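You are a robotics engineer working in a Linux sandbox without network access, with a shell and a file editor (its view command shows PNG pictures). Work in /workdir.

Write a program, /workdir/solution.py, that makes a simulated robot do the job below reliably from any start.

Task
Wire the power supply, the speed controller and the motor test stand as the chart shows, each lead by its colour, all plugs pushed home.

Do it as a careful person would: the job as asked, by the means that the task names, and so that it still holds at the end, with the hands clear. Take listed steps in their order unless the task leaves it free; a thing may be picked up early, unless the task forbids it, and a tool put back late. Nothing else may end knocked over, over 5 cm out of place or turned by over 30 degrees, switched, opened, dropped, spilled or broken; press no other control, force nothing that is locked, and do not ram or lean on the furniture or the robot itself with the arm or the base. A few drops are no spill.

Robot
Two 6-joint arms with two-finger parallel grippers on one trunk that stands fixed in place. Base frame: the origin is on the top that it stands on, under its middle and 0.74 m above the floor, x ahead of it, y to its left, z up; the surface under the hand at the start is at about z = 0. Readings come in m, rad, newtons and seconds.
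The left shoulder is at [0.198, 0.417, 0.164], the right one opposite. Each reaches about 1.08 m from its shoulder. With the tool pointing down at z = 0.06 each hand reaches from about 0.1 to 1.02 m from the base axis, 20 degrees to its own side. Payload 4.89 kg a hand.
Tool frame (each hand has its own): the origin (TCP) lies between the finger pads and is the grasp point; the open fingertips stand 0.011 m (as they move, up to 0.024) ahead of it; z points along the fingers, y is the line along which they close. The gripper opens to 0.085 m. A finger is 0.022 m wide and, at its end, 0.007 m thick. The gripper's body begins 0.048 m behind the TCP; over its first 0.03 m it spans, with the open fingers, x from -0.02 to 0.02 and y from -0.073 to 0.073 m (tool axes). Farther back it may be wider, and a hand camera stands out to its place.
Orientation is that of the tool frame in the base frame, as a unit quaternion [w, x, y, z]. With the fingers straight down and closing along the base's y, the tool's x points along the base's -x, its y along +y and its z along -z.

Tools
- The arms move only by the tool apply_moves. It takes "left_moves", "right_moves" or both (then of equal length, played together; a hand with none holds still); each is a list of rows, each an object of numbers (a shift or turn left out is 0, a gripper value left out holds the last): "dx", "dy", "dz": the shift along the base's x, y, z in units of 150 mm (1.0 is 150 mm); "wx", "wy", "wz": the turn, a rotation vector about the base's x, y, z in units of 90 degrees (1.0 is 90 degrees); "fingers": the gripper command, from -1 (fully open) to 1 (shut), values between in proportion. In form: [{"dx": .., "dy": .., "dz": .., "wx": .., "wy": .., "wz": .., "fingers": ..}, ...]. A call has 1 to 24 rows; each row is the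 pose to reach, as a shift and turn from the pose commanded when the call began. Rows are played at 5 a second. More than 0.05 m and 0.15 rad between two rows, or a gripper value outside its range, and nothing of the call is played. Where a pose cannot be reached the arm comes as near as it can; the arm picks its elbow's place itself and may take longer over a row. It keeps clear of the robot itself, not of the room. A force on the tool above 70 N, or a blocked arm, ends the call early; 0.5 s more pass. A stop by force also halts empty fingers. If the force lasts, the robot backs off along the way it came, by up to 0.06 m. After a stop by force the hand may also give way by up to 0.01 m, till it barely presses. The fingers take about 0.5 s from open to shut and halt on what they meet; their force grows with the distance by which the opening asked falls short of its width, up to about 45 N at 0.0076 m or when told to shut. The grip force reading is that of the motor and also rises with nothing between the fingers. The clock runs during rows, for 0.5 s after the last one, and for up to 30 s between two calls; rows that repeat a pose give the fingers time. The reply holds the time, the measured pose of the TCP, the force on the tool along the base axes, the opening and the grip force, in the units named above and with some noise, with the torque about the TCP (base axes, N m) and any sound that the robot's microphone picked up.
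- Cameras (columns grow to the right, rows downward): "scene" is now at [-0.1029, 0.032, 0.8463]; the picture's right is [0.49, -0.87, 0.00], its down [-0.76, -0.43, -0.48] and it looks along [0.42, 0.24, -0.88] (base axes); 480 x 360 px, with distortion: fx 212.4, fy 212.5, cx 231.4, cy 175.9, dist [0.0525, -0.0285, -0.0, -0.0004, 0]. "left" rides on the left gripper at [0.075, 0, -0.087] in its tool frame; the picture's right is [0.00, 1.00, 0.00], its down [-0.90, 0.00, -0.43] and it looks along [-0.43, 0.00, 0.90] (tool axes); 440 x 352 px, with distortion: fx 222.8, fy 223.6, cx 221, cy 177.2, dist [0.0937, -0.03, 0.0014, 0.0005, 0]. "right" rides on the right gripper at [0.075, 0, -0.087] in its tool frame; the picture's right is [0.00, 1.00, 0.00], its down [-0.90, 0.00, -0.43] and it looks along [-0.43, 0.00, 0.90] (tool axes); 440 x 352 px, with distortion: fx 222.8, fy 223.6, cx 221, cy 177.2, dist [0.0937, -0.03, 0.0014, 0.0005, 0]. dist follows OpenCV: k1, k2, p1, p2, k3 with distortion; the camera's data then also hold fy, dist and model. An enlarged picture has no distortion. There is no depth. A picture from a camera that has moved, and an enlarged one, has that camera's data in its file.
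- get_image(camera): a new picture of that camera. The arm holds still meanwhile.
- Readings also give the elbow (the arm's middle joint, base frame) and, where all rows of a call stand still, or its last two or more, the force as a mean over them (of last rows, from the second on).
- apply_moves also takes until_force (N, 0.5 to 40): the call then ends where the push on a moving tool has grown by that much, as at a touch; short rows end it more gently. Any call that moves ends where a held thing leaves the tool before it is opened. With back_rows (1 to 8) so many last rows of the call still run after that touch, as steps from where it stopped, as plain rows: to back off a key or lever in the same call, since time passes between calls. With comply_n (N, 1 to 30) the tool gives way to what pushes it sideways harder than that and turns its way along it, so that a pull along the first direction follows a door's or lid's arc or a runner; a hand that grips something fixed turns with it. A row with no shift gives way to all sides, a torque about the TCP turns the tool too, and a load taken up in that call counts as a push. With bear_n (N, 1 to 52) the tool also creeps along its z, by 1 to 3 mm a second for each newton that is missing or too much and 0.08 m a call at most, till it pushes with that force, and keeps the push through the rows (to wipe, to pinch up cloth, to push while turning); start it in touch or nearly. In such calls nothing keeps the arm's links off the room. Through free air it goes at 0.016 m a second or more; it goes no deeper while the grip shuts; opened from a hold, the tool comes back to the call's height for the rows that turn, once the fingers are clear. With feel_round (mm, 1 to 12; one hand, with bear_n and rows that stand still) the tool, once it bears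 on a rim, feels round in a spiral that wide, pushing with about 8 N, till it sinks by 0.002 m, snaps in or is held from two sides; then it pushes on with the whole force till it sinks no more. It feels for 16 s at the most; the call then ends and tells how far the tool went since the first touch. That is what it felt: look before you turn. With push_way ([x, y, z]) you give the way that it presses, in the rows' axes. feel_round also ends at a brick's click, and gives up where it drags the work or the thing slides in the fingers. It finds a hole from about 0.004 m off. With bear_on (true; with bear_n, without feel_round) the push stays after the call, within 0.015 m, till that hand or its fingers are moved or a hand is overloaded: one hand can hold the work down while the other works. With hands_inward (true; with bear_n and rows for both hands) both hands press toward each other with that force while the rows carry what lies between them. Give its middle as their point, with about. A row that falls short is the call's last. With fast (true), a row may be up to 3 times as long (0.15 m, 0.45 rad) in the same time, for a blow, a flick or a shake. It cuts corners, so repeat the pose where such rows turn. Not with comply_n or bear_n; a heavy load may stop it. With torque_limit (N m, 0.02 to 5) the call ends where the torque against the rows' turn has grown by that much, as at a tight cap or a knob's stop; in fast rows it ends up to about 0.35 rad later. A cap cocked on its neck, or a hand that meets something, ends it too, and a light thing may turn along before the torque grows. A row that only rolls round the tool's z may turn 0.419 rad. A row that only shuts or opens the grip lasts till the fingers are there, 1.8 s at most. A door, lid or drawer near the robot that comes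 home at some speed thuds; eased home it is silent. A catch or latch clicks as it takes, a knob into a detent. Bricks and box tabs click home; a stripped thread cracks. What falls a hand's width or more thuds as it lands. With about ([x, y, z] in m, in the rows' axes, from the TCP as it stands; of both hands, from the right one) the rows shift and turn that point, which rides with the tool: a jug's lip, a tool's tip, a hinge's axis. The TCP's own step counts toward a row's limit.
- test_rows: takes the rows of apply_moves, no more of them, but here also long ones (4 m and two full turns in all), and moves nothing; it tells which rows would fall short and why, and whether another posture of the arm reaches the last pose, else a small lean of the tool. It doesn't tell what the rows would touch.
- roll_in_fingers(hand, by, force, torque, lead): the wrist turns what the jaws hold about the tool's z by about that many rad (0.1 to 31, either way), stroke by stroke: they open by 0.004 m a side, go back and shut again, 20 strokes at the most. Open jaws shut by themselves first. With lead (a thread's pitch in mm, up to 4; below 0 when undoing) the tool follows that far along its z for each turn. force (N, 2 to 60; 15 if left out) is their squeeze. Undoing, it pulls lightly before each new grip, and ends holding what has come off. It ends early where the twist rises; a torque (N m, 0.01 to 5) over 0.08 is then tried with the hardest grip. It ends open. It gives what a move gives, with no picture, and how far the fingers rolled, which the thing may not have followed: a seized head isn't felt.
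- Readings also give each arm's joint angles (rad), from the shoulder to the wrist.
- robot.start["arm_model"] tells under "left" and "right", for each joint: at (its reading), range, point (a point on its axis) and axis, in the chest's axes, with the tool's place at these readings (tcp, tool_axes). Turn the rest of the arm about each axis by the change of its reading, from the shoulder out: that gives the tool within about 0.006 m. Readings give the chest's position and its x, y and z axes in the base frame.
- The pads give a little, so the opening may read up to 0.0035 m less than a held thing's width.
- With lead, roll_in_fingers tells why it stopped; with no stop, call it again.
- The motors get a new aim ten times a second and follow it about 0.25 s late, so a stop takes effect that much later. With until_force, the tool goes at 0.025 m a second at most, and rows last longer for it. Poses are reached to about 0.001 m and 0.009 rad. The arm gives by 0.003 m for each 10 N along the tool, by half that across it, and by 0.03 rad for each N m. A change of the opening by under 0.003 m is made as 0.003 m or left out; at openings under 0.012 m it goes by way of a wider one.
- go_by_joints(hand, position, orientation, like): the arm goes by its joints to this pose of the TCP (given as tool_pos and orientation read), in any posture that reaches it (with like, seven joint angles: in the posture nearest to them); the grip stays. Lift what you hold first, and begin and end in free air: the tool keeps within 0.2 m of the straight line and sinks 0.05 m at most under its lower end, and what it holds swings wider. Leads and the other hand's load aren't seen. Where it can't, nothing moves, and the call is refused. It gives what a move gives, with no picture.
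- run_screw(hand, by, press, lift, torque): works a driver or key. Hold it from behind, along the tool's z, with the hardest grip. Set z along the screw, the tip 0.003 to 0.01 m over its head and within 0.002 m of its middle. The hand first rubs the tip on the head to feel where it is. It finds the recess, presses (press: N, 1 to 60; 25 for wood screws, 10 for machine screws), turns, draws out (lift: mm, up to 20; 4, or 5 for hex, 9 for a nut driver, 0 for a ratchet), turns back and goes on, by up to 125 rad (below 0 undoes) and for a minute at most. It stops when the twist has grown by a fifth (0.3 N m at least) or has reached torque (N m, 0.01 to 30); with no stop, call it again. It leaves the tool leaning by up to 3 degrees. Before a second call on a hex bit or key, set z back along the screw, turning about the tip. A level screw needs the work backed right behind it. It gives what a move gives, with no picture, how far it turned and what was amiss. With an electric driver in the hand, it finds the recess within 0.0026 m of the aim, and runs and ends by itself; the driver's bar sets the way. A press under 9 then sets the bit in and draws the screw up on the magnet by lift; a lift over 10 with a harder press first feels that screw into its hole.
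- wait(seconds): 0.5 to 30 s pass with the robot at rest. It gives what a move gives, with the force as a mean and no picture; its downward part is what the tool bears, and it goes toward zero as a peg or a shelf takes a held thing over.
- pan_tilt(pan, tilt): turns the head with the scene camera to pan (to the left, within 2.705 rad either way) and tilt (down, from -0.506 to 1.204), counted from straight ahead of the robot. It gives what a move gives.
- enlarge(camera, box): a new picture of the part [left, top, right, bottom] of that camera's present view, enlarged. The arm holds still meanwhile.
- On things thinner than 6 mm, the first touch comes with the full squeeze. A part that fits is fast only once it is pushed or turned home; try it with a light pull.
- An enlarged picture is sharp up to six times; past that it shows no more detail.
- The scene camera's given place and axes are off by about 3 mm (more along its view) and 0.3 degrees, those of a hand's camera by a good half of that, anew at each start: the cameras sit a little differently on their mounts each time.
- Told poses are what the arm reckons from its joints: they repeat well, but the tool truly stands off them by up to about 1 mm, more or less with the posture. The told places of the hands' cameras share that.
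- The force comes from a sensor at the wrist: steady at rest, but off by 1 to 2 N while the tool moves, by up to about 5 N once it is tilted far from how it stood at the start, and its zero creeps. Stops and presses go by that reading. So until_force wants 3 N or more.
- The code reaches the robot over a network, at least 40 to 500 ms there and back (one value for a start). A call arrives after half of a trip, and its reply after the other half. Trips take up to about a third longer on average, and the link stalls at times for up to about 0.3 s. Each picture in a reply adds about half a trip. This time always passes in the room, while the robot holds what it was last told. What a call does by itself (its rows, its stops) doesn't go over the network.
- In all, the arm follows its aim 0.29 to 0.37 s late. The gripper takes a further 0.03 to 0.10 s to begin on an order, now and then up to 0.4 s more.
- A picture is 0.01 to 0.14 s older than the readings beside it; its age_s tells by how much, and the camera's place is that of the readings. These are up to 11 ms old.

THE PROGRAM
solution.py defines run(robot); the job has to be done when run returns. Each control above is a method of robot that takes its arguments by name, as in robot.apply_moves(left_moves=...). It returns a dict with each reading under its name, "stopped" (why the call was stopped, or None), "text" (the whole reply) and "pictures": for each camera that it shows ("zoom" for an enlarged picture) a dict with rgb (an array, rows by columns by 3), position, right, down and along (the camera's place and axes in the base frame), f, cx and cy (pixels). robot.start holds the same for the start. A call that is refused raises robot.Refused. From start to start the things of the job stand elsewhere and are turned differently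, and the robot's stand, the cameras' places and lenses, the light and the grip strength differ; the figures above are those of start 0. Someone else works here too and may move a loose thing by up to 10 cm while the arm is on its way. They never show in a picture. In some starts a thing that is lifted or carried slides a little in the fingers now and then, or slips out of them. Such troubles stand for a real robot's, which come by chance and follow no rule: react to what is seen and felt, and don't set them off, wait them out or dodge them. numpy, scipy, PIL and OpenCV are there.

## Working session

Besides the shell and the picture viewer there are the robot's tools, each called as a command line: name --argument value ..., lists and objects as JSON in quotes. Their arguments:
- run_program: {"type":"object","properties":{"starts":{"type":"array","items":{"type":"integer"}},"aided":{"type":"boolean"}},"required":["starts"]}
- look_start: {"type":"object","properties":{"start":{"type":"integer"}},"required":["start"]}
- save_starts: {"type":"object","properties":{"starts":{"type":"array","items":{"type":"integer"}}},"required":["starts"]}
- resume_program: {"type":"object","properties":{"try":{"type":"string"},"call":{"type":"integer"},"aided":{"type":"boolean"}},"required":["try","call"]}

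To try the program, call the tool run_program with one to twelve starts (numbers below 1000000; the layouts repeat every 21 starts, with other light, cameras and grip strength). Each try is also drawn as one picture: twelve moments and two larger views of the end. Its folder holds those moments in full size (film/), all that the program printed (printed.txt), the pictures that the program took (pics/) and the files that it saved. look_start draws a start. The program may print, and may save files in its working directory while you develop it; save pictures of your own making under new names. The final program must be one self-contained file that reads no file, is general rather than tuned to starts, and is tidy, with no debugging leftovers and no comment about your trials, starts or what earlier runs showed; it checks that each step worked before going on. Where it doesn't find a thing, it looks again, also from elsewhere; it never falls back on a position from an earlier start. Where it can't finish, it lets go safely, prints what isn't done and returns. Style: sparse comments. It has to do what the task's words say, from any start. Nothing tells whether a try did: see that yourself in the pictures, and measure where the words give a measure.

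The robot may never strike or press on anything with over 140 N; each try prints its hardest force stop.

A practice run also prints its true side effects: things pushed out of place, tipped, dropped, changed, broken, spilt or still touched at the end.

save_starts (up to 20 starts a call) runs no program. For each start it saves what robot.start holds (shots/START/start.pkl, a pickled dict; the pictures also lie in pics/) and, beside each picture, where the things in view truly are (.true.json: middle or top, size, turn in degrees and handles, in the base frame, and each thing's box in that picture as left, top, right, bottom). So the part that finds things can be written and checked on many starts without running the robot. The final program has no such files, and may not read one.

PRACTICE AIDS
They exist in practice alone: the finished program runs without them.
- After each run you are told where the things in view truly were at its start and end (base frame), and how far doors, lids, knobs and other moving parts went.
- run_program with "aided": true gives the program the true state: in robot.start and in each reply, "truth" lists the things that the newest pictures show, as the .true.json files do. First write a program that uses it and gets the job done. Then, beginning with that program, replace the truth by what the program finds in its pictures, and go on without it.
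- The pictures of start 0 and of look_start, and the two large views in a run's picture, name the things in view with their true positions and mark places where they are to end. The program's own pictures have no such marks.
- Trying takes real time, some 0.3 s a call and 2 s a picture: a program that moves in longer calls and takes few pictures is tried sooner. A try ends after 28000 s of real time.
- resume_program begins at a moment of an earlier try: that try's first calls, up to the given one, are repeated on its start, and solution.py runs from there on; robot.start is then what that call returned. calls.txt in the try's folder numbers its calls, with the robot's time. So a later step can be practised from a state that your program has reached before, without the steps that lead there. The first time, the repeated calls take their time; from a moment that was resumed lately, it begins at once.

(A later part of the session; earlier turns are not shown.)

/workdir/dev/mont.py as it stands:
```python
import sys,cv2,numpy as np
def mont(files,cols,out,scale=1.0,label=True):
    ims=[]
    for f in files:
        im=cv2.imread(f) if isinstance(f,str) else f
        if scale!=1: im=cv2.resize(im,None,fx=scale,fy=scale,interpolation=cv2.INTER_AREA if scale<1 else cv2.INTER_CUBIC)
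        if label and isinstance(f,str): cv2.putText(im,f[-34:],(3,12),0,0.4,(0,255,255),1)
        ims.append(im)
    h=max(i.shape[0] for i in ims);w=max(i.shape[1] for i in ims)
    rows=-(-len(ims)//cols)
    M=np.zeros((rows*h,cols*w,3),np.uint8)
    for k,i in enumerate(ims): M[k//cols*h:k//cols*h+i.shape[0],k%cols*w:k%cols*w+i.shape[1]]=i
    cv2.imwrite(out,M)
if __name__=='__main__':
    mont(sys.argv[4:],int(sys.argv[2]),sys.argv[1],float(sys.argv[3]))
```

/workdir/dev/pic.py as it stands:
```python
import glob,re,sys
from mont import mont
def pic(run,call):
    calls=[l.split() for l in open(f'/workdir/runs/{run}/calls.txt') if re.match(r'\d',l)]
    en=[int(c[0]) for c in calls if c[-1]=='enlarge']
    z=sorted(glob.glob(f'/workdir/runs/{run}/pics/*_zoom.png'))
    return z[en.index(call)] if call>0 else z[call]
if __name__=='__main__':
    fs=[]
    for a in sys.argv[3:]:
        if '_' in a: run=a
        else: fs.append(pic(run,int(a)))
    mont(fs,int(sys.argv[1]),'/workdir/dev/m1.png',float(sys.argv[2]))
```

run_program --starts '[44,60,62,45,55,50,53,42]'

```text
start 44: the program ran to its end; ended at 2682 s after 1113 calls; force stops 1, the hardest at 81 N; side effects: none; picture: runs/031_start44/film.png
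truly, at the start (base frame, m): red test lead middle [0.324, 0.011, 0.003]; red banana plug middle [0.365, 0.181, 0.006], turned -15.0 degrees; red banana plug middle [0.274, -0.156, 0.006], turned -23.0 degrees; black test lead middle [0.291, 0.596, 0.003]; black banana plug middle [0.28, 0.769, 0.006], turned 5.0 degrees; black banana plug middle [0.302, 0.422, 0.006], turned 6.0 degrees; yellow test lead middle [0.244, 0.183, 0.02]; yellow banana plug middle [0.296, 0.341, 0.006], turned 178.0 degrees; yellow banana plug middle [0.127, 0.075, 0.008], turned -54.0 degrees; blue test lead middle [0.415, 0.279, 0.003]; blue banana plug middle [0.418, 0.453, 0.006], turned 1.0 degrees; blue banana plug middle [0.412, 0.105, 0.006], turned 1.0 degrees; white test lead middle [0.339, 0.588, 0.003]; white banana plug middle [0.339, 0.762, 0.006], turned 2.0 degrees; white banana plug middle [0.34, 0.414, 0.006], turned 3.0 degrees; wiring chart middle [0.56, 0.26, 0.133], turned -84.0 degrees
truly, at the end (base frame, m): red test lead middle [0.222, 0.521, 0.09]; red banana plug middle [0.225, 0.44, 0.046], turned -171.0 degrees; black test lead middle [0.232, 0.522, 0.081]; black banana plug middle [0.225, 0.395, 0.046], turned 12.0 degrees; yellow test lead middle [0.222, 0.199, 0.069]; yellow banana plug middle [0.225, 0.33, 0.046], turned 32.0 degrees; yellow banana plug middle [0.225, 0.065, 0.046], turned 152.0 degrees; blue test lead middle [0.202, 0.193, 0.062]; blue banana plug middle [0.225, 0.11, 0.046], turned -176.0 degrees; blue banana plug middle [0.225, 0.285, 0.046], turned 93.0 degrees; white test lead middle [0.18, 0.091, 0.059]; white banana plug middle [0.225, 0.02, 0.046], turned 71.0 degrees; white banana plug middle [0.203, 0.21, 0.044], turned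 -91.0 degrees; wiring chart middle [0.56, 0.26, 0.133], turned -84.0 degrees
Trying again: the black plug does not go home in supply -
Trying again: the black plug is not where it should be
Trying again: no room to take the white plug
Trying again: the white plug does not go home in C
Trying again: the white plug does not go home in C
Trying again: the fingers do not hold the white lead alone
Trying again: the white plug does not go home in C
Trying again: the white plug is not where it should be
Trying again: the white plug does not go home in C
Trying again: the fingers do not hold the white lead alone
Trying again: the white plug is not where it should be
Trying again: the white plug does not go home in C
Trying again: the white plug does not go home in C
Trying again: the fingers do not hold the white lead alone
Trying again: the white plug is not where it should be
Trying again: the white plug is not where it should be
Trying again: the white plug does not go home in C
Trying again: the white plug is not where it should be
Trying again: the plug in C does not come out

start 60: the program ran to its end; ended at 883 s after 367 calls; force stops 0; side effects: none; picture: runs/031_start60/film.png
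truly, at the start (base frame, m): red test lead middle [0.313, 0.024, 0.003]; red banana plug middle [0.326, 0.195, 0.006], turned 4.0 degrees; red banana plug middle [0.276, -0.146, 0.006], turned -11.0 degrees; black test lead middle [0.304, 0.523, 0.003]; black banana plug middle [0.294, 0.697, 0.006], turned 5.0 degrees; black banana plug middle [0.315, 0.35, 0.006], turned 6.0 degrees; yellow test lead middle [0.371, 0.1, 0.003]; yellow banana plug middle [0.347, 0.272, 0.006], turned 11.0 degrees; yellow banana plug middle [0.396, -0.072, 0.006], turned -171.0 degrees; blue test lead middle [0.412, 0.206, 0.003]; blue banana plug middle [0.413, 0.378, 0.006], turned -6.0 degrees; blue banana plug middle [0.459, 0.046, 0.006], turned -152.0 degrees; white test lead middle [0.372, 0.536, 0.003]; white banana plug middle [0.392, 0.709, 0.006], turned -5.0 degrees; white banana plug middle [0.352, 0.364, 0.006], turned -4.0 degrees; retract box middle [0.255, 0.905, 0.016], turned -90.0 degrees
truly, at the end (base frame, m): red test lead middle [0.23, 0.512, 0.085]; red banana plug middle [0.225, 0.44, 0.046], turned 180.0 degrees; red banana plug middle [0.225, 0.63, 0.07], turned 5.0 degrees; black test lead middle [0.219, 0.475, 0.091]; black banana plug middle [0.225, 0.58, 0.07], turned 61.0 degrees; black banana plug middle [0.225, 0.395, 0.046], turned 3.0 degrees; yellow test lead middle [0.227, 0.205, 0.085]; yellow banana plug middle [0.225, 0.065, 0.046], turned -132.0 degrees; yellow banana plug middle [0.225, 0.33, 0.046], turned -1.0 degrees; blue test lead middle [0.184, 0.186, 0.078]; blue banana plug middle [0.225, 0.285, 0.046], turned -59.0 degrees; blue banana plug middle [0.225, 0.11, 0.046], turned 0.0 degrees; white test lead middle [0.208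, 0.141, 0.094]; white banana plug middle [0.225, 0.02, 0.046], turned -97.0 degrees; white banana plug middle [0.225, 0.24, 0.046], turned 13.0 degrees; wiring chart middle [0.578, 0.28, 0.133], turned -85.0 degrees
Trying again: no room to take the yellow plug

start 62: the program ran to its end; ended at 915 s after 393 calls; force stops 0; side effects: none; picture: runs/031_start62/film.png
truly, at the start (base frame, m): red test lead middle [0.373, 0.178, 0.003]; red banana plug middle [0.369, 0.351, 0.006], turned 3.0 degrees; red banana plug middle [0.377, 0.004, 0.006], turned 4.0 degrees; black test lead middle [0.374, 0.662, 0.003]; black banana plug middle [0.429, 0.823, 0.006], turned -9.0 degrees; black banana plug middle [0.323, 0.501, 0.006], turned 159.0 degrees; yellow test lead middle [0.314, 0.197, 0.003]; yellow banana plug middle [0.317, 0.37, 0.006], turned 0.0 degrees; yellow banana plug middle [0.31, 0.023, 0.006], turned 174.0 degrees; blue test lead middle [0.404, 0.452, 0.003]; blue banana plug middle [0.432, 0.624, 0.006], turned -17.0 degrees; blue banana plug middle [0.411, 0.279, 0.006], turned 21.0 degrees; white test lead middle [0.367, 0.611, 0.004]; white banana plug middle [0.354, 0.786, 0.006], turned 2.0 degrees; white banana plug middle [0.369, 0.436, 0.006], turned 174.0 degrees; retract box middle [0.255, 1.005, 0.016], turned -90.0 degrees
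truly, at the end (base frame, m): red test lead middle [0.188, 0.643, 0.089]; red banana plug middle [0.225, 0.73, 0.07], turned -173.0 degrees; red banana plug middle [0.225, 0.54, 0.046], turned -143.0 degrees; black test lead middle [0.192, 0.597, 0.081]; black banana plug middle [0.225, 0.68, 0.07], turned -177.0 degrees; black banana plug middle [0.225, 0.495, 0.046], turned -118.0 degrees; yellow test lead middle [0.229, 0.296, 0.093]; yellow banana plug middle [0.225, 0.165, 0.046], turned 172.0 degrees; yellow banana plug middle [0.225, 0.43, 0.046], turned -100.0 degrees; blue test lead middle [0.223, 0.276, 0.082]; blue banana plug middle [0.225, 0.385, 0.046], turned 114.0 degrees; blue banana plug middle [0.225, 0.21, 0.046], turned -1.0 degrees; white test lead middle [0.225, 0.239, 0.091]; white banana plug middle [0.225, 0.12, 0.046], turned -117.0 degrees; white banana plug middle [0.225, 0.34, 0.046], turned -21.0 degrees; wiring chart middle [0.546, 0.336, 0.133], turned -89.0 degrees
Trying again: the arm was held up: stopped in row 4 (left hand): the held thing left the tool; the commanded pose is now the measured one

start 45: the program ran to its end; ended at 1379 s after 590 calls; force stops 1, the hardest at 74 N; side effects: none; picture: runs/031_start45/film.png
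truly, at the start (base frame, m): red test lead middle [0.405, 0.114, 0.003]; red banana plug middle [0.363, 0.283, 0.006], turned 11.0 degrees; red banana plug middle [0.448, -0.054, 0.006], turned -167.0 degrees; black test lead middle [0.298, 0.591, 0.003]; black banana plug middle [0.289, 0.764, 0.006], turned 4.0 degrees; black banana plug middle [0.307, 0.417, 0.006], turned 5.0 degrees; yellow test lead middle [0.301, 0.137, 0.003]; yellow banana plug middle [0.304, -0.037, 0.006], turned 177.0 degrees; blue test lead middle [0.403, 0.381, 0.003]; blue banana plug middle [0.391, 0.217, 0.006], turned 18.0 degrees; white test lead middle [0.399, 0.574, 0.003]; white banana plug middle [0.422, 0.747, 0.006], turned -6.0 degrees; white banana plug middle [0.381, 0.402, 0.006], turned -2.0 degrees; wiring chart middle [0.556, 0.287, 0.133], turned -98.0 degrees; retract box middle [0.255, 0.955, 0.016], turned -90.0 degrees; spinner box middle [0.115, 1.07, 0.021], turned -90.0 degrees
truly, at the end (base frame, m): red test lead middle [0.238, 0.567, 0.088]; red banana plug middle [0.225, 0.68, 0.07], turned -170.0 degrees; red banana plug middle [0.225, 0.49, 0.046], turned 11.0 degrees; yellow test lead middle [0.225, 0.24, 0.083]; yellow banana plug middle [0.225, 0.115, 0.046], turned -99.0 degrees; blue test lead middle [0.217, 0.273, 0.079]; blue banana plug middle [0.225, 0.16, 0.046], turned -122.0 degrees; blue banana plug middle [0.225, 0.335, 0.046], turned -4.0 degrees; white test lead middle [0.2, 0.17, 0.085]; white banana plug middle [0.225, 0.07, 0.046], turned -122.0 degrees; white banana plug middle [0.225, 0.29, 0.046], turned -31.0 degrees; wiring chart middle [0.557, 0.287, 0.133], turned -98.0 degrees
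Trying again: the arm was held up: stopped in row 3 (left hand): the held thing left the tool; the commanded pose is now the measured one
Trying again: no room to take the yellow plug
Trying again: no room to take the yellow plug
Trying again: no room to take the yellow plug
Trying again: the fingers do not hold the yellow lead alone
Trying again: the yellow plug does not go home in A
Trying again: the yellow plug is not where it should be
Trying again: the arm was held up: stopped in row 4 (left hand): the force on the tool passed its limit at 74 N (the readings are from after the stop); the commanded pose is now the measured one
Trying again: the yellow plug is not where it should be

start 55: the program ran to its end; ended at 839 s after 304 calls; force stops 0; side effects: none; picture: runs/031_start55/film.png
truly, at the start (base frame, m): red test lead middle [0.413, 0.055, 0.003]; red banana plug middle [0.426, 0.228, 0.006], turned -3.0 degrees; red banana plug middle [0.4, -0.119, 0.006], turned -1.0 degrees; black test lead middle [0.324, 0.427, 0.003]; black banana plug middle [0.322, 0.601, 0.006], turned 2.0 degrees; black banana plug middle [0.326, 0.253, 0.006], turned 3.0 degrees; yellow test lead middle [0.3, 0.1, 0.003]; yellow banana plug middle [0.294, 0.274, 0.006], turned 3.0 degrees; yellow banana plug middle [0.306, -0.074, 0.006], turned 178.0 degrees; blue test lead middle [0.396, 0.209, 0.003]; blue banana plug middle [0.409, 0.383, 0.006], turned -1.0 degrees; blue banana plug middle [0.365, 0.037, 0.006], turned -13.0 degrees; white test lead middle [0.387, 0.404, 0.003]; white banana plug middle [0.384, 0.579, 0.006], turned 4.0 degrees; white banana plug middle [0.389, 0.23, 0.006], turned 5.0 degrees; wiring chart middle [0.551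, 0.244, 0.133], turned -92.0 degrees
truly, at the end (base frame, m): red test lead middle [0.221, 0.423, 0.082]; red banana plug middle [0.225, 0.53, 0.07], turned 39.0 degrees; black test lead middle [0.239, 0.365, 0.119]; black banana plug middle [0.225, 0.295, 0.046], turned 37.0 degrees; yellow test lead middle [0.215, 0.097, 0.101]; yellow banana plug middle [0.225, 0.23, 0.046], turned -140.0 degrees; yellow banana plug middle [0.225, -0.035, 0.046], turned 7.0 degrees; blue test lead middle [0.183, 0.084, 0.089]; blue banana plug middle [0.225, 0.185, 0.046], turned -120.0 degrees; blue banana plug middle [0.225, 0.01, 0.046], turned -1.0 degrees; white test lead middle [0.217, 0.039, 0.097]; white banana plug middle [0.225, -0.08, 0.046], turned -125.0 degrees; white banana plug middle [0.225, 0.14, 0.046], turned -1.0 degrees; wiring chart middle [0.551, 0.244, 0.133], turned -92.0 degrees

start 50: the program ran to its end; ended at 959 s after 411 calls; force stops 0; side effects: none; picture: runs/031_start50/film.png
truly, at the start (base frame, m): red test lead middle [0.405, -0.195, 0.003]; red banana plug middle [0.431, -0.023, 0.006], turned -7.0 degrees; red banana plug middle [0.378, -0.367, 0.006], turned -6.0 degrees; black test lead middle [0.298, 0.26, 0.003]; black banana plug middle [0.3, 0.087, 0.006], turned 3.0 degrees; yellow test lead middle [0.333, -0.21, 0.003]; yellow banana plug middle [0.37, -0.04, 0.006], turned -11.0 degrees; blue test lead middle [0.408, 0.044, 0.003]; blue banana plug middle [0.412, 0.218, 0.006], turned 1.0 degrees; blue banana plug middle [0.405, -0.13, 0.006], turned 1.0 degrees; white test lead middle [0.332, 0.157, 0.003]; white banana plug middle [0.357, 0.329, 0.006], turned -7.0 degrees; white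 banana plug middle [0.307, -0.015, 0.006], turned -6.0 degrees; wiring chart middle [0.603, 0.123, 0.133], turned -85.0 degrees
truly, at the end (base frame, m): red test lead middle [0.216, 0.228, 0.079]; red banana plug middle [0.225, 0.33, 0.07], turned 67.0 degrees; red banana plug middle [0.225, 0.14, 0.046], turned 3.0 degrees; black test lead middle [0.185, 0.173, 0.086]; black banana plug middle [0.225, 0.28, 0.07], turned -162.0 degrees; black banana plug middle [0.225, 0.095, 0.046], turned 8.0 degrees; yellow test lead middle [0.225, -0.095, 0.083]; yellow banana plug middle [0.225, 0.03, 0.046], turned 179.0 degrees; yellow banana plug middle [0.225, -0.235, 0.046], turned 81.0 degrees; blue test lead middle [0.221, -0.096, 0.086]; blue banana plug middle [0.225, -0.015, 0.046], turned -171.0 degrees; blue banana plug middle [0.225, -0.19, 0.046], turned 5.0 degrees; white test lead middle [0.208, -0.161, 0.094]; white banana plug middle [0.225, -0.06, 0.046], turned -168.0 degrees; white banana plug middle [0.225, -0.28, 0.046], turned 65.0 degrees
Trying again: the blue plug does not go home in U
Trying again: the blue plug is not where it should be
Trying again: no room to take the black plug
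Trying again: no room to take the black plug
Trying again: no room to take the black plug
Trying again: the black lead is not within reach

start 53: the program ran to its end; ended at 699 s after 292 calls; force stops 0; side effects: none; picture: runs/031_start53/film.png
truly, at the start (base frame, m): red test lead middle [0.328, -0.085, 0.003]; red banana plug middle [0.353, 0.087, 0.006], turned -7.0 degrees; red banana plug middle [0.303, -0.258, 0.006], turned -5.0 degrees; black test lead middle [0.281, 0.493, 0.003]; black banana plug middle [0.236, 0.66, 0.006], turned 21.0 degrees; black banana plug middle [0.322, 0.324, 0.006], turned 16.0 degrees; yellow test lead middle [0.333, 0.073, 0.003]; yellow banana plug middle [0.33, 0.247, 0.006], turned 1.0 degrees; yellow banana plug middle [0.334, -0.101, 0.006], turned 179.0 degrees; blue test lead middle [0.391, 0.209, 0.003]; blue banana plug middle [0.395, 0.383, 0.006], turned 0.0 degrees; blue banana plug middle [0.387, 0.035, 0.006], turned 1.0 degrees; white test lead middle [0.381, 0.409, 0.003]; white banana plug middle [0.377, 0.583, 0.006], turned 3.0 degrees; white banana plug middle [0.385, 0.236, 0.006], turned 4.0 degrees; retract box middle [0.255, 0.805, 0.016], turned -90.0 degrees
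truly, at the end (base frame, m): red banana plug middle [0.225, 0.34, 0.046], turned 171.0 degrees; black test lead middle [0.24, 0.365, 0.12]; black banana plug middle [0.225, 0.295, 0.046], turned 42.0 degrees; yellow test lead middle [0.219, 0.093, 0.092]; yellow banana plug middle [0.225, -0.035, 0.046], turned 176.0 degrees; yellow banana plug middle [0.225, 0.23, 0.046], turned 96.0 degrees; blue test lead middle [0.185, 0.082, 0.094]; blue banana plug middle [0.225, 0.185, 0.046], turned -115.0 degrees; blue banana plug middle [0.225, 0.01, 0.046], turned 5.0 degrees; white test lead middle [0.211, 0.042, 0.097]; white banana plug middle [0.225, -0.08, 0.046], turned -105.0 degrees; white banana plug middle [0.225, 0.14, 0.046], turned 0.0 degrees; wiring chart middle [0.543, 0.276, 0.133], turned -88.0 degrees
Trying again: the black plug is not where it should be

start 42: the program ran to its end; ended at 1169 s after 466 calls; force stops 1, the hardest at 116 N; side effects: none; picture: runs/031_start42/film.png
truly, at the start (base frame, m): red test lead middle [0.369, 0.22, 0.005]; red banana plug middle [0.25, 0.292, 0.009], turned 25.0 degrees; red banana plug middle [0.386, 0.062, 0.006], turned -14.0 degrees; black test lead middle [0.33, 0.615, 0.003]; black banana plug middle [0.334, 0.789, 0.006], turned 0.0 degrees; yellow test lead middle [0.299, 0.137, 0.003]; yellow banana plug middle [0.299, 0.311, 0.006], turned 1.0 degrees; yellow banana plug middle [0.299, -0.037, 0.006], turned 179.0 degrees; blue test lead middle [0.375, 0.374, 0.003]; blue banana plug middle [0.375, 0.548, 0.006], turned -1.0 degrees; blue banana plug middle [0.405, 0.208, 0.006], turned -153.0 degrees; white test lead middle [0.401, 0.516, 0.003]; white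 banana plug middle [0.387, 0.689, 0.006], turned 7.0 degrees; white banana plug middle [0.415, 0.342, 0.006], turned 153.0 degrees; retract box middle [0.255, 1.005, 0.016], turned -90.0 degrees; receiver box middle [0.205, 1.12, 0.012], turned -90.0 degrees
truly, at the end (base frame, m): red test lead middle [0.194, 0.644, 0.08]; yellow test lead middle [0.225, 0.306, 0.086]; yellow banana plug middle [0.225, 0.165, 0.046], turned 45.0 degrees; blue test lead middle [0.271, 0.297, 0.066]; blue banana plug middle [0.225, 0.21, 0.046], turned 136.0 degrees; white test lead middle [0.239, 0.243, 0.067]; white banana plug middle [0.225, 0.12, 0.046], turned 92.0 degrees
Trying again: the blue plug does not go home in U
Trying again: the blue plug does not go home in B
Trying again: the blue plug is not where it should be
Trying again: the blue plug is not where it should be
Trying again: the arm was held up: stopped in row 9 (left hand): the force on the tool passed its limit at 116 N (the readings are from after the stop); the commanded pose is now the measured one
```

```bash
cd /workdir && for k in 42 44 45; do echo == $k; grep "CHOSE\|LANDING\|LAY\|shoved\|SETBACK\|DOUBT\|DRAW\|thud\|blocked\|limit\|HOOK\|leant\|pop" runs/031_start$k/log.txt | cut -c1-200; done
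```

```text
== 42
CHOSE red (0.0, array([0.3834, 0.0506]), 0)
LANDING 0.65 supply + [0.3553 0.534  0.006 ] -50.827446365812335 -45.0
      shoved 4.1 True
      shoved -1.4 True
CHOSE black (0.03, array([0.3288, 0.4288]), 0)
LANDING 0.09 supply - [0.3552 0.484  0.006 ] -50.827446365812335 -29.999999999999996
      shoved 4.6 True
      shoved -0.8 True
CHOSE blue (0.0, array([0.4673, 0.2576]), 0)
LANDING 0.47 U [0.3945 0.046  0.006 ] -39.13706640496381 -14.999999999999998
      shoved 3.5 False
SETBACK the blue plug does not go home in U
CHOSE blue (0.0, array([0.3315, 0.048 ]), 0)
LANDING 0.62 B [0.3653 0.5728 0.006 ] 47.90479839180374 -29.999999999999996
      shoved 2.4 False
SETBACK the blue plug does not go home in B
CHOSE white (0.0, array([0.3866, 0.6993]), 0)
LANDING 0.58 C [0.3553 0.5348 0.006 ] 50.654631272137124 -45.0
      shoved 3.5 True
LAY [0.3752 0.489  0.006 ] 89.9135924531624
LAY [0.3952 0.489  0.006 ] 89.9135924531624
      shoved 4.2 True
CHOSE blue (0.66, array([0.3478, 0.3558]), 326)
LANDING 0.52 U [0.3945 0.046  0.006 ] -39.13706640496381 -14.999999999999998
SETBACK the blue plug is not where it should be
CHOSE blue (0.1, array([0.4025, 0.1765]), 354)
322 unplug<wire_next mv10 12s t815.5 p[0.2444 0.2098 0.0949] -0/-45 j6 -3.00 F[ 1.2  1.9 -3.9] T[-0.16  0.44  0.2 ] w0.0120 g39  heard: pop
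LANDING 0.53 B [0.3653 0.5728 0.006 ] 47.90479839180374 -29.999999999999996
      shoved 3.4 True
SETBACK the blue plug is not where it should be
CHOSE blue (0.17, array([0.3409, 0.3381]), 0)
      shoved 2.7 True
CHOSE yellow (0.15, array([0.3007, 0.3227]), 0)
LANDING 0.52 A [0.3554 0.6248 0.006 ] 50.654631272137124 -29.999999999999996
391 first_end<wire_next mv21 27s t985.2 p[0.3046 0.302  0.1743] 84/42 j6 -1.06 F[-12.8   2.4 -18.1] T[0.02 0.08 0.3 ] w0.0120 g39 stopped in row 9 (left hand): the force on the tool passed its limit a
SETBACK the arm was held up: stopped in row 9 (left hand): the force on the tool passed its limit at 116 N (the readings are from after the stop); the commanded pose is now the measured one
CHOSE yellow (0.0, array([0.3361, 0.341 ]), 0)
LANDING 0.52 A [0.3554 0.6248 0.006 ] 50.654631272137124 -29.999999999999996
      shoved 2.9 True
LAY [0.3553 0.579  0.006 ] 89.9135924531624
      shoved 2.4 True
== 44
CHOSE red (0.0, array([0.3687, 0.1901]), 0)
LANDING 0.41 controller + [0.3552 0.2448 0.006 ] -50.71708111900239 -14.999999999999998
      shoved -1.8 True
      shoved 4.2 True
CHOSE black (0.65, array([0.3046, 0.4104]), 337)
LANDING 0.51 controller - [0.3552 0.1998 0.006 ] -50.71708111900239 -14.999999999999998
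      shoved 3.9 True
      shoved 2.6 False
SETBACK the black plug does not go home in supply -
CHOSE black None
141 unplug<wire_next mv10 11s t344.0 p[0.244  0.3951 0.0958] 360/-45 j6 2.91 F[-2.2 -0.6 -0.4] T[ 0.02 -0.21 -0.15] w0.0117 g34  heard: pop
LANDING 0.82 controller - [0.3852 0.2235 0.006 ] -42.14916579428564 -14.999999999999998
      shoved 2.6 True
SETBACK the black plug is not where it should be
CHOSE black (0.0, array([0.3885, 0.4046]), 0)
      shoved -0.9 True
CHOSE blue (1.07, array([0.4181, 0.4636]), 354)
LANDING 0.05 U [0.3652 0.2989 0.006 ] 48.015163638613686 -29.999999999999996
      shoved -1.8 True
      shoved 4.5 True
CHOSE white (0.7, array([0.3403, 0.7694]), 40)
LANDING 0.29 C [0.3651 0.4294 0.006 ] 48.015163638613686 -29.999999999999996
      shoved 3.0 True
SETBACK no room to take the white plug
CHOSE white None
285 unplug<wire_next mv10 16s t702.7 p[0.2438 0.243  0.0954] 10/-45 j6 -2.99 F[-2.2 -0.5 -0.1] T[ 0.01 -0.23 -0.08] w0.0117 g39  heard: pop
LANDING 0.65 W [0.3352 0.2278 0.006 ] 56.0376537449019 -45.0
      shoved 4.5 True
      shoved -21.1 False
SETBACK the white plug does not go home in C
CHOSE white None
343 unplug<wire_next mv10 10s t840.7 p[0.2414 0.0292 0.095 ] 30/-45 j6 -2.35 F[-2.   0.2 -0.6] T[-0.04 -0.16  0.04] w0.0120 g39  heard: pop
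LANDING 0.77 C [0.3951 0.4029 0.006 ] 39.07461655809855 -14.999999999999998
      shoved 3.1 False
SETBACK the white plug does not go home in C
CHOSE white (0.5, array([0.3807, 0.1449]), 29)
DRAW [0.3298 0.2611 0.024  1.5025 0.    ] to [0.3752 0.2505 0.006 ] 1
CHOSE white (0.9, array([0.3687, 0.0766]), 180)
DRAW [0.3377 0.0544 0.024  0.798  0.    ] to [0.3753 0.0705 0.006 ] -1
CHOSE white (0.9, array([0.3323, 0.3828]), 0)
DRAW [0.4273 0.3011 0.024  4.5198 0.    ] to [0.3752 0.3105 0.006 ] 1
CHOSE white (0.2, array([0.4353, 0.1193]), 354)
DRAW [0.3087 0.0841 0.024  2.0987 0.    ] to [0.3353 0.1305 0.006 ] -1
CHOSE yellow (0.79, array([0.3022, 0.3477]), 29)
LANDING 0.58 A [0.3551 0.5264 0.006 ] 50.76499651894707 -45.0
      shoved -2.1 True
LAY [0.3551 0.4806 0.006 ] 90.02395769997234
CHOSE white None
DRAW [0.3583 0.4032 0.024  2.4652 0.    ] to [0.3552 0.3705 0.006 ] 1
CHOSE white (0.5, array([0.3956, 0.2395]), 331)
DRAW [0.4186 0.205  0.024  2.195  0.    ] to [0.3752 0.1905 0.006 ] -1
CHOSE white (0.61, array([0.3338, 0.4973]), 34)
DRAW [0.4292 0.3316 0.024  4.2518 0.    ] to [0.3752 0.3105 0.006 ] 1
CHOSE white (0.43, array([0.3836, 0.1857]), 337)
DRAW [0.4096 0.1605 0.024  2.3515 0.    ] to [0.3953 0.1305 0.006 ] -1
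SETBACK the fingers do not hold the white lead alone
CHOSE white (0.42, array([0.3833, 0.1856]), 337)
LANDING 0.36 C [0.3551 0.4364 0.006 ] 50.76499651894707 -29.999999999999996
      shoved 3.3 False
SETBACK the white plug does not go home in C
CHOSE white (0.0, array([0.3344, 0.1992]), 0)
LANDING 0.64 W [0.3352 0.2278 0.006 ] 56.0376537449019 -45.0
      shoved 4.6 True
SETBACK the white plug is not where it should be
CHOSE white None
654 unplug<wire_next mv10 17s t1582.6 p[0.2419 0.03   0.0953] 30/-45 j6 -2.34 F[-1.9  0.1 -0.2] T[-0.03 -0.16  0.01] w0.0120 g39  heard: pop
LANDING 0.77 C [0.3951 0.4029 0.006 ] 39.07461655809855 -14.999999999999998
      shoved -20.5 False
SETBACK the white plug does not go home in C
CHOSE white (0.0, array([0.3781, 0.2646]), 0)
DRAW [0.3072 0.3261 0.024  6.1513 0.    ] to [0.3552 0.3105 0.006 ] -1
SETBACK the fingers do not hold the white lead alone
CHOSE white (0.0, array([0.3742, 0.265 ]), 0)
LANDING 0.79 W [0.3652 0.2089 0.006 ] 48.015163638613686 -45.0
      shoved 3.7 True
SETBACK the white plug is not where it should be
CHOSE white None
741 unplug<wire_next mv10 17s t1807.0 p[0.2419 0.0292 0.0957] 30/-45 j6 -2.34 F[-2.   0.2  0. ] T[-0.02 -0.21  0.02] w0.0117 g36  heard: pop
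LANDING 0.86 C [0.3551 0.4364 0.006 ] 50.76499651894707 -29.999999999999996
      shoved -9.2 False
SETBACK the white plug does not go home in C
CHOSE white None
DRAW [0.404  0.2354 0.024  4.2522 0.    ] to [0.3752 0.2505 0.006 ] -1
CHOSE white (0.0, array([0.3974, 0.5021]), 0)
LANDING 1.02 C [0.3251 0.4533 0.006 ] 58.58653241555608 -45.0
      shoved 1.9 False
SETBACK the white plug does not go home in C
830 let_go<work mv23 25s t2033.2 p[0.2741 0.2706 0.128 ] 82/-21 j6 -2.06 F[-0.3  1.8  0.3] T[-0.25 -0.03  0.  ] w0.0000 g31 stopped in row 11 (left hand): the held thing left the tool; the commanded p
CHOSE white None
DRAW [0.3443 0.1841 0.024  3.9635 0.    ] to [0.3353 0.1305 0.006 ] -1
CHOSE white (0.9, array([0.3553, 0.2816]), 180)
DRAW [0.3264 0.4468 0.024  3.4642 0.    ] to [0.3551 0.4905 0.006 ] 1
CHOSE white (0.6, array([0.2867, 0.4085]), 326)
DRAW [0.3686 0.3646 0.024  2.1262 0.    ] to [0.3752 0.3105 0.006 ] 1
CHOSE white (0.11, array([0.447 , 0.2305]), 0)
DRAW [0.4294 0.1104 0.024  2.1527 0.    ] to [0.3953 0.1305 0.006 ] -1
CHOSE white (0.0, array([0.3116, 0.5118]), 0)
DRAW [0.4378 0.2727 0.024  3.5586 0.    ] to [0.3752 0.2505 0.006 ] -1
SETBACK the fingers do not hold the white lead alone
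CHOSE white (0.0, array([0.3116, 0.5117]), 0)
LANDING 1.06 W [0.3952 0.1824 0.006 ] 39.07461655809855 -29.999999999999996
      shoved 4.1 True
SETBACK the white plug is not where it should be
CHOSE white None
958 unplug<wire_next mv10 19s t2308.6 p[0.2415 0.0286 0.0951] 30/-45 j6 -2.35 F[-1.8  0.9  0.2] T[-0.1  -0.23  0.07] w0.0120 g34  heard: pop
LANDING 1.07 W [ 0.3554 -0.1756  0.006 ] -50.71708111900239 -45.0
      shoved 4.3 True
SETBACK the white plug is not where it should be
CHOSE white (0.0, array([0.3007, 0.1188]), 0)
      shoved 2.3 False
SETBACK the white plug does not go home in C
1016 let_go<work mv23 34s t2442.9 p[0.2695 0.228  0.1174] 36/-12 j6 -2.33 F[-9.3 27.4 -4.7] T[ 0.32  0.07 -0.22] w0.0057 g26 stopped in row 8 (left hand): the force on the tool passed its limit at 81 
CHOSE white None
1028 unplug<wire_next mv10 22s t2476.9 p[0.2412 0.0285 0.0954] 30/-45 j6 -2.34 F[-1.6  0.7 -0.2] T[-0.11 -0.15  0.07] w0.0120 g39  heard: pop stops so far: 1, the hardest at 81 N
LANDING 1.14 W [0.3352 0.2278 0.006 ] 56.0376537449019 -45.0
      shoved -0.4 True
SETBACK the white plug is not where it should be
CHOSE white (0.9, array([0.313, 0.138]), 180)
LAY [0.3552 0.1702 0.006 ] 90.02395769997234
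      shoved 2.0 False
      shoved -19.5 False
SETBACK the plug in C does not come out
== 45
CHOSE red (0.06, array([ 0.4526, -0.0648]), 0)
LANDING 0.3 supply + [0.3556 0.4831 0.006 ] -50.750705032151274 -45.0
      shoved 3.8 True
SETBACK the arm was held up: stopped in row 3 (left hand): the held thing left the tool; the commanded pose is now the measured one
CHOSE red None
 69 unplug<wire_next mv10 11s t157.3 p[0.2445 0.6797 0.1207] 360/-45 j6 2.38 F[-1.7 -4.6 -0.2] T[ 0.46 -0.25 -0.39] w0.0120 g30  heard: pop
LANDING 0.64 controller + [0.3956 0.3266 0.006 ] -39.06032507130275 -29.999999999999996
      shoved 3.2 True
      shoved 3.6 True
CHOSE blue (0.17, array([0.3923, 0.2063]), 0)
LANDING 0.84 B [0.3456 0.5359 0.006 ] 53.400759808527766 -45.0
      shoved 4.3 True
LAY [0.3556 0.4839 0.006 ] 89.99033378682346
      shoved 3.5 True
CHOSE white (0.0, array([0.3782, 0.3935]), 0)
LANDING 0.63 C [0.3856 0.461  0.006 ] 42.16345728108144 -14.999999999999998
      shoved 3.4 True
LAY [0.3556 0.4689 0.006 ] 89.99033378682346
      shoved 3.8 True
CHOSE yellow (0.67, array([0.2996, 0.3206]), 23)
SETBACK no room to take the yellow plug
CHOSE black (0.94, array([0.2907, 0.7605]), 40)
LANDING 0.45 controller - [0.3656 0.2551 0.006 ] -48.000872151817894 -29.999999999999996
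      shoved 2.7 True
      shoved 4.4 True
CHOSE yellow (0.66, array([0.2996, 0.3206]), 23)
SETBACK no room to take the yellow plug
CHOSE yellow (0.66, array([0.2996, 0.3206]), 23)
SETBACK no room to take the yellow plug
CHOSE yellow (0.66, array([0.2996, 0.3206]), 23)
DRAW [0.3    0.2543 0.024  1.8261 0.    ] to [0.3556 0.2389 0.006 ] -1
CHOSE yellow (0.0, array([0.2913, 0.5486]), 0)
DRAW [0.329  0.5426 0.024  2.9366 0.    ] to [0.3756 0.5389 0.006 ] 1
CHOSE yellow (0.2, array([0.3446, 0.2063]), 11)
DRAW [0.4467 0.4749 0.024  5.0592 0.    ] to [0.3956 0.4789 0.006 ] 1
CHOSE yellow (0.07, array([0.299 , 0.4429]), 0)
DRAW [0.3109 0.3411 0.024  4.6225 0.    ] to [0.3556 0.3589 0.006 ] -1
CHOSE yellow (0.0, array([0.452 , 0.6091]), 0)
DRAW [0.4168 0.622  0.024  2.8033 0.    ] to [0.3956 0.6589 0.006 ] 1
SETBACK the fingers do not hold the yellow lead alone
CHOSE yellow (0.0, array([0.4523, 0.6087]), 0)
LANDING 0.53 A [0.3656 0.5676 0.006 ] 47.9815397254648 -29.999999999999996
      shoved -0.6 False
SETBACK the yellow plug does not go home in A
CHOSE yellow (0.0, array([0.3202, 0.5311]), 0)
LANDING 0.67 A [0.3956 0.5411 0.006 ] 39.04099264494966 -14.999999999999998
      shoved 3.2 True
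SETBACK the yellow plug is not where it should be
CHOSE yellow (0.2, array([0.4126, 0.3824]), 349)
508 enter<seat mv5 19s t1195.9 p[0.2409 0.1268 0.0901] 1/-44 j6 -2.82 F[-5.7 35.9 -0.6] T[ 0.84 -0.25  0.03] w0.0116 g37 stopped in row 4 (left hand): the force on the tool passed its limit at 74 N (t
SETBACK the arm was held up: stopped in row 4 (left hand): the force on the tool passed its limit at 74 N (the readings are from after the stop); the commanded pose is now the measured one
CHOSE yellow (0.9, array([0.3138, 0.2221]), 180)
524 unplug<wire_next mv10 19s t1237.5 p[0.2433 0.3808 0.0967] 360/-45 j6 2.95 F[-1.8 -5.3  0.1] T[ 0.54 -0.31 -0.44] w0.0120 g31  heard: pop stops so far: 1, the hardest at 74 N
LANDING 0.89 A [0.3356 0.5865 0.006 ] 56.004029831753016 -45.0
      shoved -0.7 True
SETBACK the yellow plug is not where it should be
CHOSE yellow (0.9, array([0.3255, 0.3619]), 180)
      shoved 3.7 True
```

```bash
cd /workdir && for k in 50 53 55 60 62; do echo == $k; grep "CHOSE\|LANDING\|LAY\|False\|SETBACK\|DOUBT\|DRAW\|thud\|blocked\|limit\|HOOK\|leant\|pop" runs/031_start$k/log.txt | grep -v "tip \[" | cut -c1-200; done
```

```text
== 50
CHOSE red (0.0, array([ 0.3776, -0.3755]), 0)
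LANDING 0.59 controller + [ 0.3949 -0.0212  0.006 ] -38.968709886724255 -29.999999999999996
CHOSE blue (0.42, array([ 0.406 , -0.1414]), 0)
LANDING 0.42 B [0.3846 0.1581 0.006 ] 42.255072465659936 -45.0
      shoved -23.1 False
SETBACK the blue plug does not go home in U
CHOSE blue None
150 unplug<wire_next mv10 12s t374.6 p[ 0.2433 -0.0148  0.0942] 0/-45 j6 -2.65 F[-3.1  1.2 -2.3] T[-0.14 -0.12  0.11] w0.0119 g39  heard: pop
LANDING 0.42 U [0.3548 0.0067 0.006 ] 50.82298779037668 -45.0
SETBACK the blue plug is not where it should be
CHOSE blue (0.62, array([ 0.2598, -0.1226]), 0)
CHOSE white (0.1, array([0.3554, 0.3374]), 0)
LANDING 0.14 C [0.3747 0.1219 0.006 ] 45.22491408182881 -45.0
CHOSE yellow (0.0, array([ 0.3606, -0.0661]), 0)
LANDING 0.06 A [0.3545 0.2267 0.006 ] 50.82298779037668 -45.0
CHOSE black (0.75, array([0.3008, 0.0786]), 331)
SETBACK no room to take the black plug
CHOSE black (0.75, array([0.3011, 0.0762]), 331)
SETBACK no room to take the black plug
CHOSE black (0.76, array([0.3011, 0.0756]), 331)
SETBACK no room to take the black plug
CHOSE black (0.95, array([0.297 , 0.4441]), 40)
DRAW [0.2862 0.2125 0.024  1.4266 0.    ] to [0.3345 0.2509 0.006 ] 1
CHOSE black (0.0, array([0.4345, 0.0378]), 0)
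SETBACK the black lead is not within reach
CHOSE black (0.0, array([0.4344, 0.037 ]), 0)
LANDING 0.15 controller - [0.3845 0.2681 0.006 ] 42.255072465659936 -29.999999999999996
== 53
CHOSE red (0.2, array([0.3549, 0.0958]), 0)
LANDING 1.04 controller + [0.3553 0.1437 0.006 ] -50.738705173396795 -29.999999999999996
CHOSE black (0.4, array([0.3262, 0.3137]), 337)
LANDING 0.99 controller - [0.3553 0.0987 0.006 ] -50.738705173396795 -45.0
SETBACK the black plug is not where it should be
CHOSE black (0.65, array([0.375 , 0.0627]), 337)
CHOSE blue (0.05, array([0.3881, 0.0265]), 0)
LANDING 0.27 U [0.3753 0.1899 0.006 ] 45.145298756004784 -29.999999999999996
CHOSE white (0.0, array([0.3826, 0.2235]), 0)
LANDING 0.05 C [0.3553 0.3352 0.006 ] 50.743372464552664 -29.999999999999996
CHOSE yellow (0.23, array([0.3323, 0.2656]), 0)
LANDING 0.09 V [0.3653 0.1528 0.006 ] 47.99353958421928 -45.0
== 55
CHOSE red (0.0, array([ 0.3989, -0.1314]), 360)
LANDING 0.84 controller + [0.3548 0.1422 0.006 ] -50.81283460381861 -29.999999999999996
CHOSE black (0.15, array([0.3273, 0.2391]), 354)
LANDING 0.97 controller - [0.3548 0.0972 0.006 ] -50.81283460381861 -45.0
CHOSE blue (0.0, array([0.361 , 0.0126]), 0)
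LANDING 0.23 U [0.3849 0.18   0.006 ] 42.1013277094141 -14.999999999999998
LAY [0.3549 0.1879 0.006 ] 89.92820421515611
CHOSE white (0.0, array([0.389 , 0.2163]), 360)
LANDING 0.06 C [0.3651 0.3267 0.006 ] 47.919410153797465 -14.999999999999998
LAY [0.355  0.2879 0.006 ] 89.92820421515611
CHOSE yellow (0.8, array([ 0.3065, -0.0832]), 326)
LANDING 0.09 V [0.3648 0.1517 0.006 ] 47.919410153797465 -45.0
== 60
CHOSE red (0.1, array([0.3255, 0.2037]), 6)
LANDING 0.89 controller + [0.3951 0.2774 0.006 ] -39.05298816191344 -14.999999999999998
LAY [0.3551 0.2897 0.006 ] -90.00232930378723
CHOSE blue (0.0, array([0.4647, 0.0362]), 0)
LANDING 0.34 U [0.3551 0.3051 0.006 ] 50.73870951518749 -45.0
LAY [0.3951 0.2593 0.006 ] 89.99767069621277
CHOSE white (0.0, array([0.3508, 0.3535]), 0)
LANDING 0.39 C [0.3651 0.4284 0.006 ] 47.98887663485411 -29.999999999999996
CHOSE yellow (0.0, array([ 0.3983, -0.0829]), 0)
LANDING 0.57 A [0.3851 0.5018 0.006 ] 42.17079419047075 -45.0
SETBACK no room to take the yellow plug
CHOSE yellow None
247 unplug<wire_next mv10 13s t589.7 p[0.2431 0.3271 0.096 ] 350/-45 j6 3.00 F[2.2 0.2 0.6] T[-0.06  0.13  0.05] w0.0120 g21  heard: pop
LANDING 0.72 A [0.3551 0.5254 0.006 ] 50.73870951518749 -45.0
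LAY [0.3551 0.4797 0.006 ] 89.99767069621277
CHOSE black (0.4, array([0.3184, 0.3366]), 337)
LANDING 0.49 controller - [0.3551 0.1989 0.006 ] -50.743368122761964 -29.999999999999996
== 62
CHOSE black (0.0, array([0.4323, 0.8297]), 0)
LANDING 0.39 supply - [0.3551 0.4825 0.006 ] -50.883009377846726 -45.0
CHOSE red (0.0, array([0.369 , 0.3601]), 360)
LANDING 0.17 supply + [0.3552 0.5325 0.006 ] -50.883009377846726 -45.0
CHOSE blue (0.9, array([0.4103, 0.2687]), 11)
LANDING 0.52 U [0.394  0.0462 0.006 ] -39.1926294169982 -14.999999999999998
CHOSE white None
DRAW [0.3857 0.4901 0.024  4.3436 0.    ] to [0.355  0.4683 0.006 ] -1
CHOSE white (0.0, array([0.3159, 0.7906]), 0)
LANDING 0.58 C [0.3552 0.5339 0.006 ] 50.599068260102726 -45.0
LAY [0.3551 0.4881 0.006 ] 89.858029441128
CHOSE yellow (0.28, array([0.3164, 0.3458]), 349)
LANDING 0.52 A [0.3554 0.6239 0.006 ] 50.599068260102726 -14.999999999999998
LAY [0.3553 0.5781 0.006 ] 89.858029441128
SETBACK the arm was held up: stopped in row 4 (left hand): the held thing left the tool; the commanded pose is now the measured one
CHOSE yellow None
327 unplug<wire_next mv10 11s t767.8 p[0.2436 0.4301 0.0949] 360/-45 j6 2.84 F[-0.2 -1.7  0.6] T[ 0.08 -0.08 -0.12] w0.0120 g36  heard: pop
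LANDING 0.7 V [0.3939 0.0012 0.006 ] -39.1926294169982 0.0
LAY [ 0.3738 -0.0165  0.006 ] -90.141970558872
```

```bash
cd /workdir/dev && grep "sight<\|held \[\|shoved\|SETBACK\|LANDING" ../runs/031_start44/log.txt | cut -c1-110 | awk 'NR>8' | head -120
```

```text
 83 sight<enter enlarge 1s 
      held [ 2.8  0.4 -6.6 -0.4] 0.8 ring [-0.  -0.5  1.2] 0.71
      shoved 3.9 True
104 sight<enter enlarge 1s 
      held [ 0.  -0.6 13.7  1.1] 0.79 ring [ 0.  -0.4 -0.1] 0.71
      shoved 2.6 False
SETBACK the black plug does not go home in supply -
LANDING 0.82 controller - [0.3852 0.2235 0.006 ] -42.14916579428564 -14.999999999999998
146 sight<enter enlarge 3s 
      held [-0.1 -0.1  5.1 -0.4] 0.79 ring [ 0.  -0.5  1. ] 0.71
      shoved 2.6 True
SETBACK the black plug is not where it should be
177 sight<enter enlarge 1s 
      held [ 0.4 -0.1  0.   0.4] 0.85 ring [ 0.  -0.3 -0.1] 0.7
      shoved -0.9 True
LANDING 0.05 U [0.3652 0.2989 0.006 ] 48.015163638613686 -29.999999999999996
207 sight<enter enlarge 1s 
      held [-0.7 -0.4  4.6  0. ] 0.84 ring [ 0.  -0.3  1.1] 0.71
      shoved -1.8 True
230 sight<enter enlarge 1s 
      held [-2.3 -0.4  7.1  0.8] 0.89 ring [ 0.3 -0.5  1.1] 0.71
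      shoved 4.5 True
LANDING 0.29 C [0.3651 0.4294 0.006 ] 48.015163638613686 -29.999999999999996
259 sight<enter enlarge 2s 
      held [3.3 1.2 2.5 4.2] 0.76 ring [ 0.1 -0.4  1. ] 0.71
      shoved 3.0 True
SETBACK no room to take the white plug
LANDING 0.65 W [0.3352 0.2278 0.006 ] 56.0376537449019 -45.0
289 sight<enter enlarge 1s 
      held [ 0.4 -0.2 -1.   0.8] 0.81 ring [ 0.1 -0.2  0.9] 0.71
293 sight<enter enlarge 1s 
      held [ 0.9 -0.1 -6.1  0.4] 0.81 ring [ 0.3 -0.6  0.7] 0.71
      shoved 4.5 True
314 sight<enter enlarge 2s 
      held [ 5.2  0.4 21.3 -0.4] 0.73 ring [-0.   0.1  1.1] 0.71
      shoved -21.1 False
SETBACK the white plug does not go home in C
LANDING 0.77 C [0.3951 0.4029 0.006 ] 39.07461655809855 -14.999999999999998
348 sight<enter enlarge 1s 
      held [ 0.4 -0.3 -3.5  0. ] 0.79 ring [-0.   0.3  0.5] 0.64
      shoved 3.1 False
SETBACK the white plug does not go home in C
LANDING 0.58 A [0.3551 0.5264 0.006 ] 50.76499651894707 -45.0
462 sight<enter enlarge 1s 
      held [ 5.1  0.  -3.5  0.4] 0.86 ring [-0.2 -0.9  0.8] 0.71
      shoved -2.1 True
499 sight<enter enlarge 1s 
      held [ 1.7 -0.2 -1.   0.8] 0.87 ring [-0.  -0.5  1.1] 0.71
SETBACK the fingers do not hold the white lead alone
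LANDING 0.36 C [0.3551 0.4364 0.006 ] 50.76499651894707 -29.999999999999996
587 sight<enter enlarge 1s 
      held [-0.2 -0.3 13.2 -1.1] 0.77 ring [ 0.1 -0.4  1.2] 0.67
      shoved 3.3 False
SETBACK the white plug does not go home in C
LANDING 0.64 W [0.3352 0.2278 0.006 ] 56.0376537449019 -45.0
628 sight<enter enlarge 1s 
      held [-0.8 -0.3  9.1  0.4] 0.8 ring [ 0.1 -0.1  1.1] 0.71
      shoved 4.6 True
SETBACK the white plug is not where it should be
LANDING 0.77 C [0.3951 0.4029 0.006 ] 39.07461655809855 -14.999999999999998
659 sight<enter enlarge 1s 
      held [ 1.6 -0.1 -7.6  0.8] 0.75 ring [ 0.2 -1.1  0.9] 0.57
663 sight<enter enlarge 1s 
      held [ 1.4 -0.1 -6.1  0.4] 0.73 ring [ 0.1 -0.5  1. ] 0.57
      shoved -20.5 False
SETBACK the white plug does not go home in C
SETBACK the fingers do not hold the white lead alone
LANDING 0.79 W [0.3652 0.2089 0.006 ] 48.015163638613686 -45.0
716 sight<enter enlarge 1s 
      held [ 2.4 -0.3 -3.5 -0.4] 0.8 ring [ 0.2 -0.3  1.1] 0.71
      shoved 3.7 True
SETBACK the white plug is not where it should be
LANDING 0.86 C [0.3551 0.4364 0.006 ] 50.76499651894707 -29.999999999999996
746 sight<enter enlarge 2s 
      held [-0.1 -0.4  9.1  0.4] 0.75 ring [ 0.1 -0.7  0.9] 0.53
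750 sight<enter enlarge 1s 
      held [-0.9 -0.2 20.8  0. ] 0.68 ring [ 0.2 -0.9  1.1] 0.56
      shoved -9.2 False
SETBACK the white plug does not go home in C
LANDING 1.02 C [0.3251 0.4533 0.006 ] 58.58653241555608 -45.0
804 sight<enter enlarge 2s 
      held [-1.6 -0.6 16.2 -0.4] 0.73 ring [ 0.  -0.3  1. ] 0.58
808 sight<enter enlarge 1s 
      held [-0.7 -0.7  1.5  0. ] 0.74 ring [ 0.  -0.1  1.4] 0.59
      shoved 1.9 False
SETBACK the white plug does not go home in C
SETBACK the fingers do not hold the white lead alone
LANDING 1.06 W [0.3952 0.1824 0.006 ] 39.07461655809855 -29.999999999999996
929 sight<enter enlarge 1s 
      held [-0.8 -0.6 -3.5  0. ] 0.81 ring [ 0.2 -0.3  1. ] 0.71
933 sight<enter enlarge 1s 
      held [-0.4 -0.5 -7.1 -0.4] 0.8 ring [ 0.1 -0.1  1.2] 0.71
      shoved 4.1 True
SETBACK the white plug is not where it should be
LANDING 1.07 W [ 0.3554 -0.1756  0.006 ] -50.71708111900239 -45.0
963 sight<enter enlarge 1s 
      held [-0.1  0.   2.5  0.4] 0.8 ring [ 0.1 -0.1  1.1] 0.71
      shoved 4.3 True
SETBACK the white plug is not where it should be
993 sight<enter enlarge 2s 
      held [-0.6 -0.4  0.5  0. ] 0.79 ring [ 0.  -0.3  1.5] 0.58
      shoved 2.3 False
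SETBACK the white plug does not go home in C
LANDING 1.14 W [0.3352 0.2278 0.006 ] 56.0376537449019 -45.0
1033 sight<enter enlarge 3s 
      held [ 0.3 -0.2  3.5  0.4] 0.81 ring [ 0.2 -0.3  0.9] 0.71
      shoved -0.4 True
SETBACK the white plug is not where it should be
1075 sight<enter enlarge 3s 
      held [ -0.8  -0.3 -24.8  -1.1] 0.81 ring [ 0.  -0.3  1.4] 0.55
      shoved 2.0 False
      shoved -19.5 False
SETBACK the plug in C does not come out
```

```bash
cd /workdir/dev && python3 pic.py 4 0.8 031_start44 104 259 314 348 587 659 746 804 993 1075 031_start42 $(grep -B12 "shoved.*False" ../runs/031_start42/log.txt | grep -c xxxx | sed 's/.*//') $(awk '/sight</{c=$1} /shoved.*False/{print c}' ../runs/031_start42/log.txt) 031_start45 $(awk '/sight</{c=$1} /shoved.*False|limit/{print c}' ../runs/031_start45/log.txt | uniq) 031_start50 $(awk '/sight</{c=$1} /shoved.*False/{print c}' ../runs/031_start50/log.txt) 028_start15 $(awk '/sight</{c=$1} /shoved.*False/{print c}' ../runs/028_start15/log.txt)
```

```text
(no output)
```

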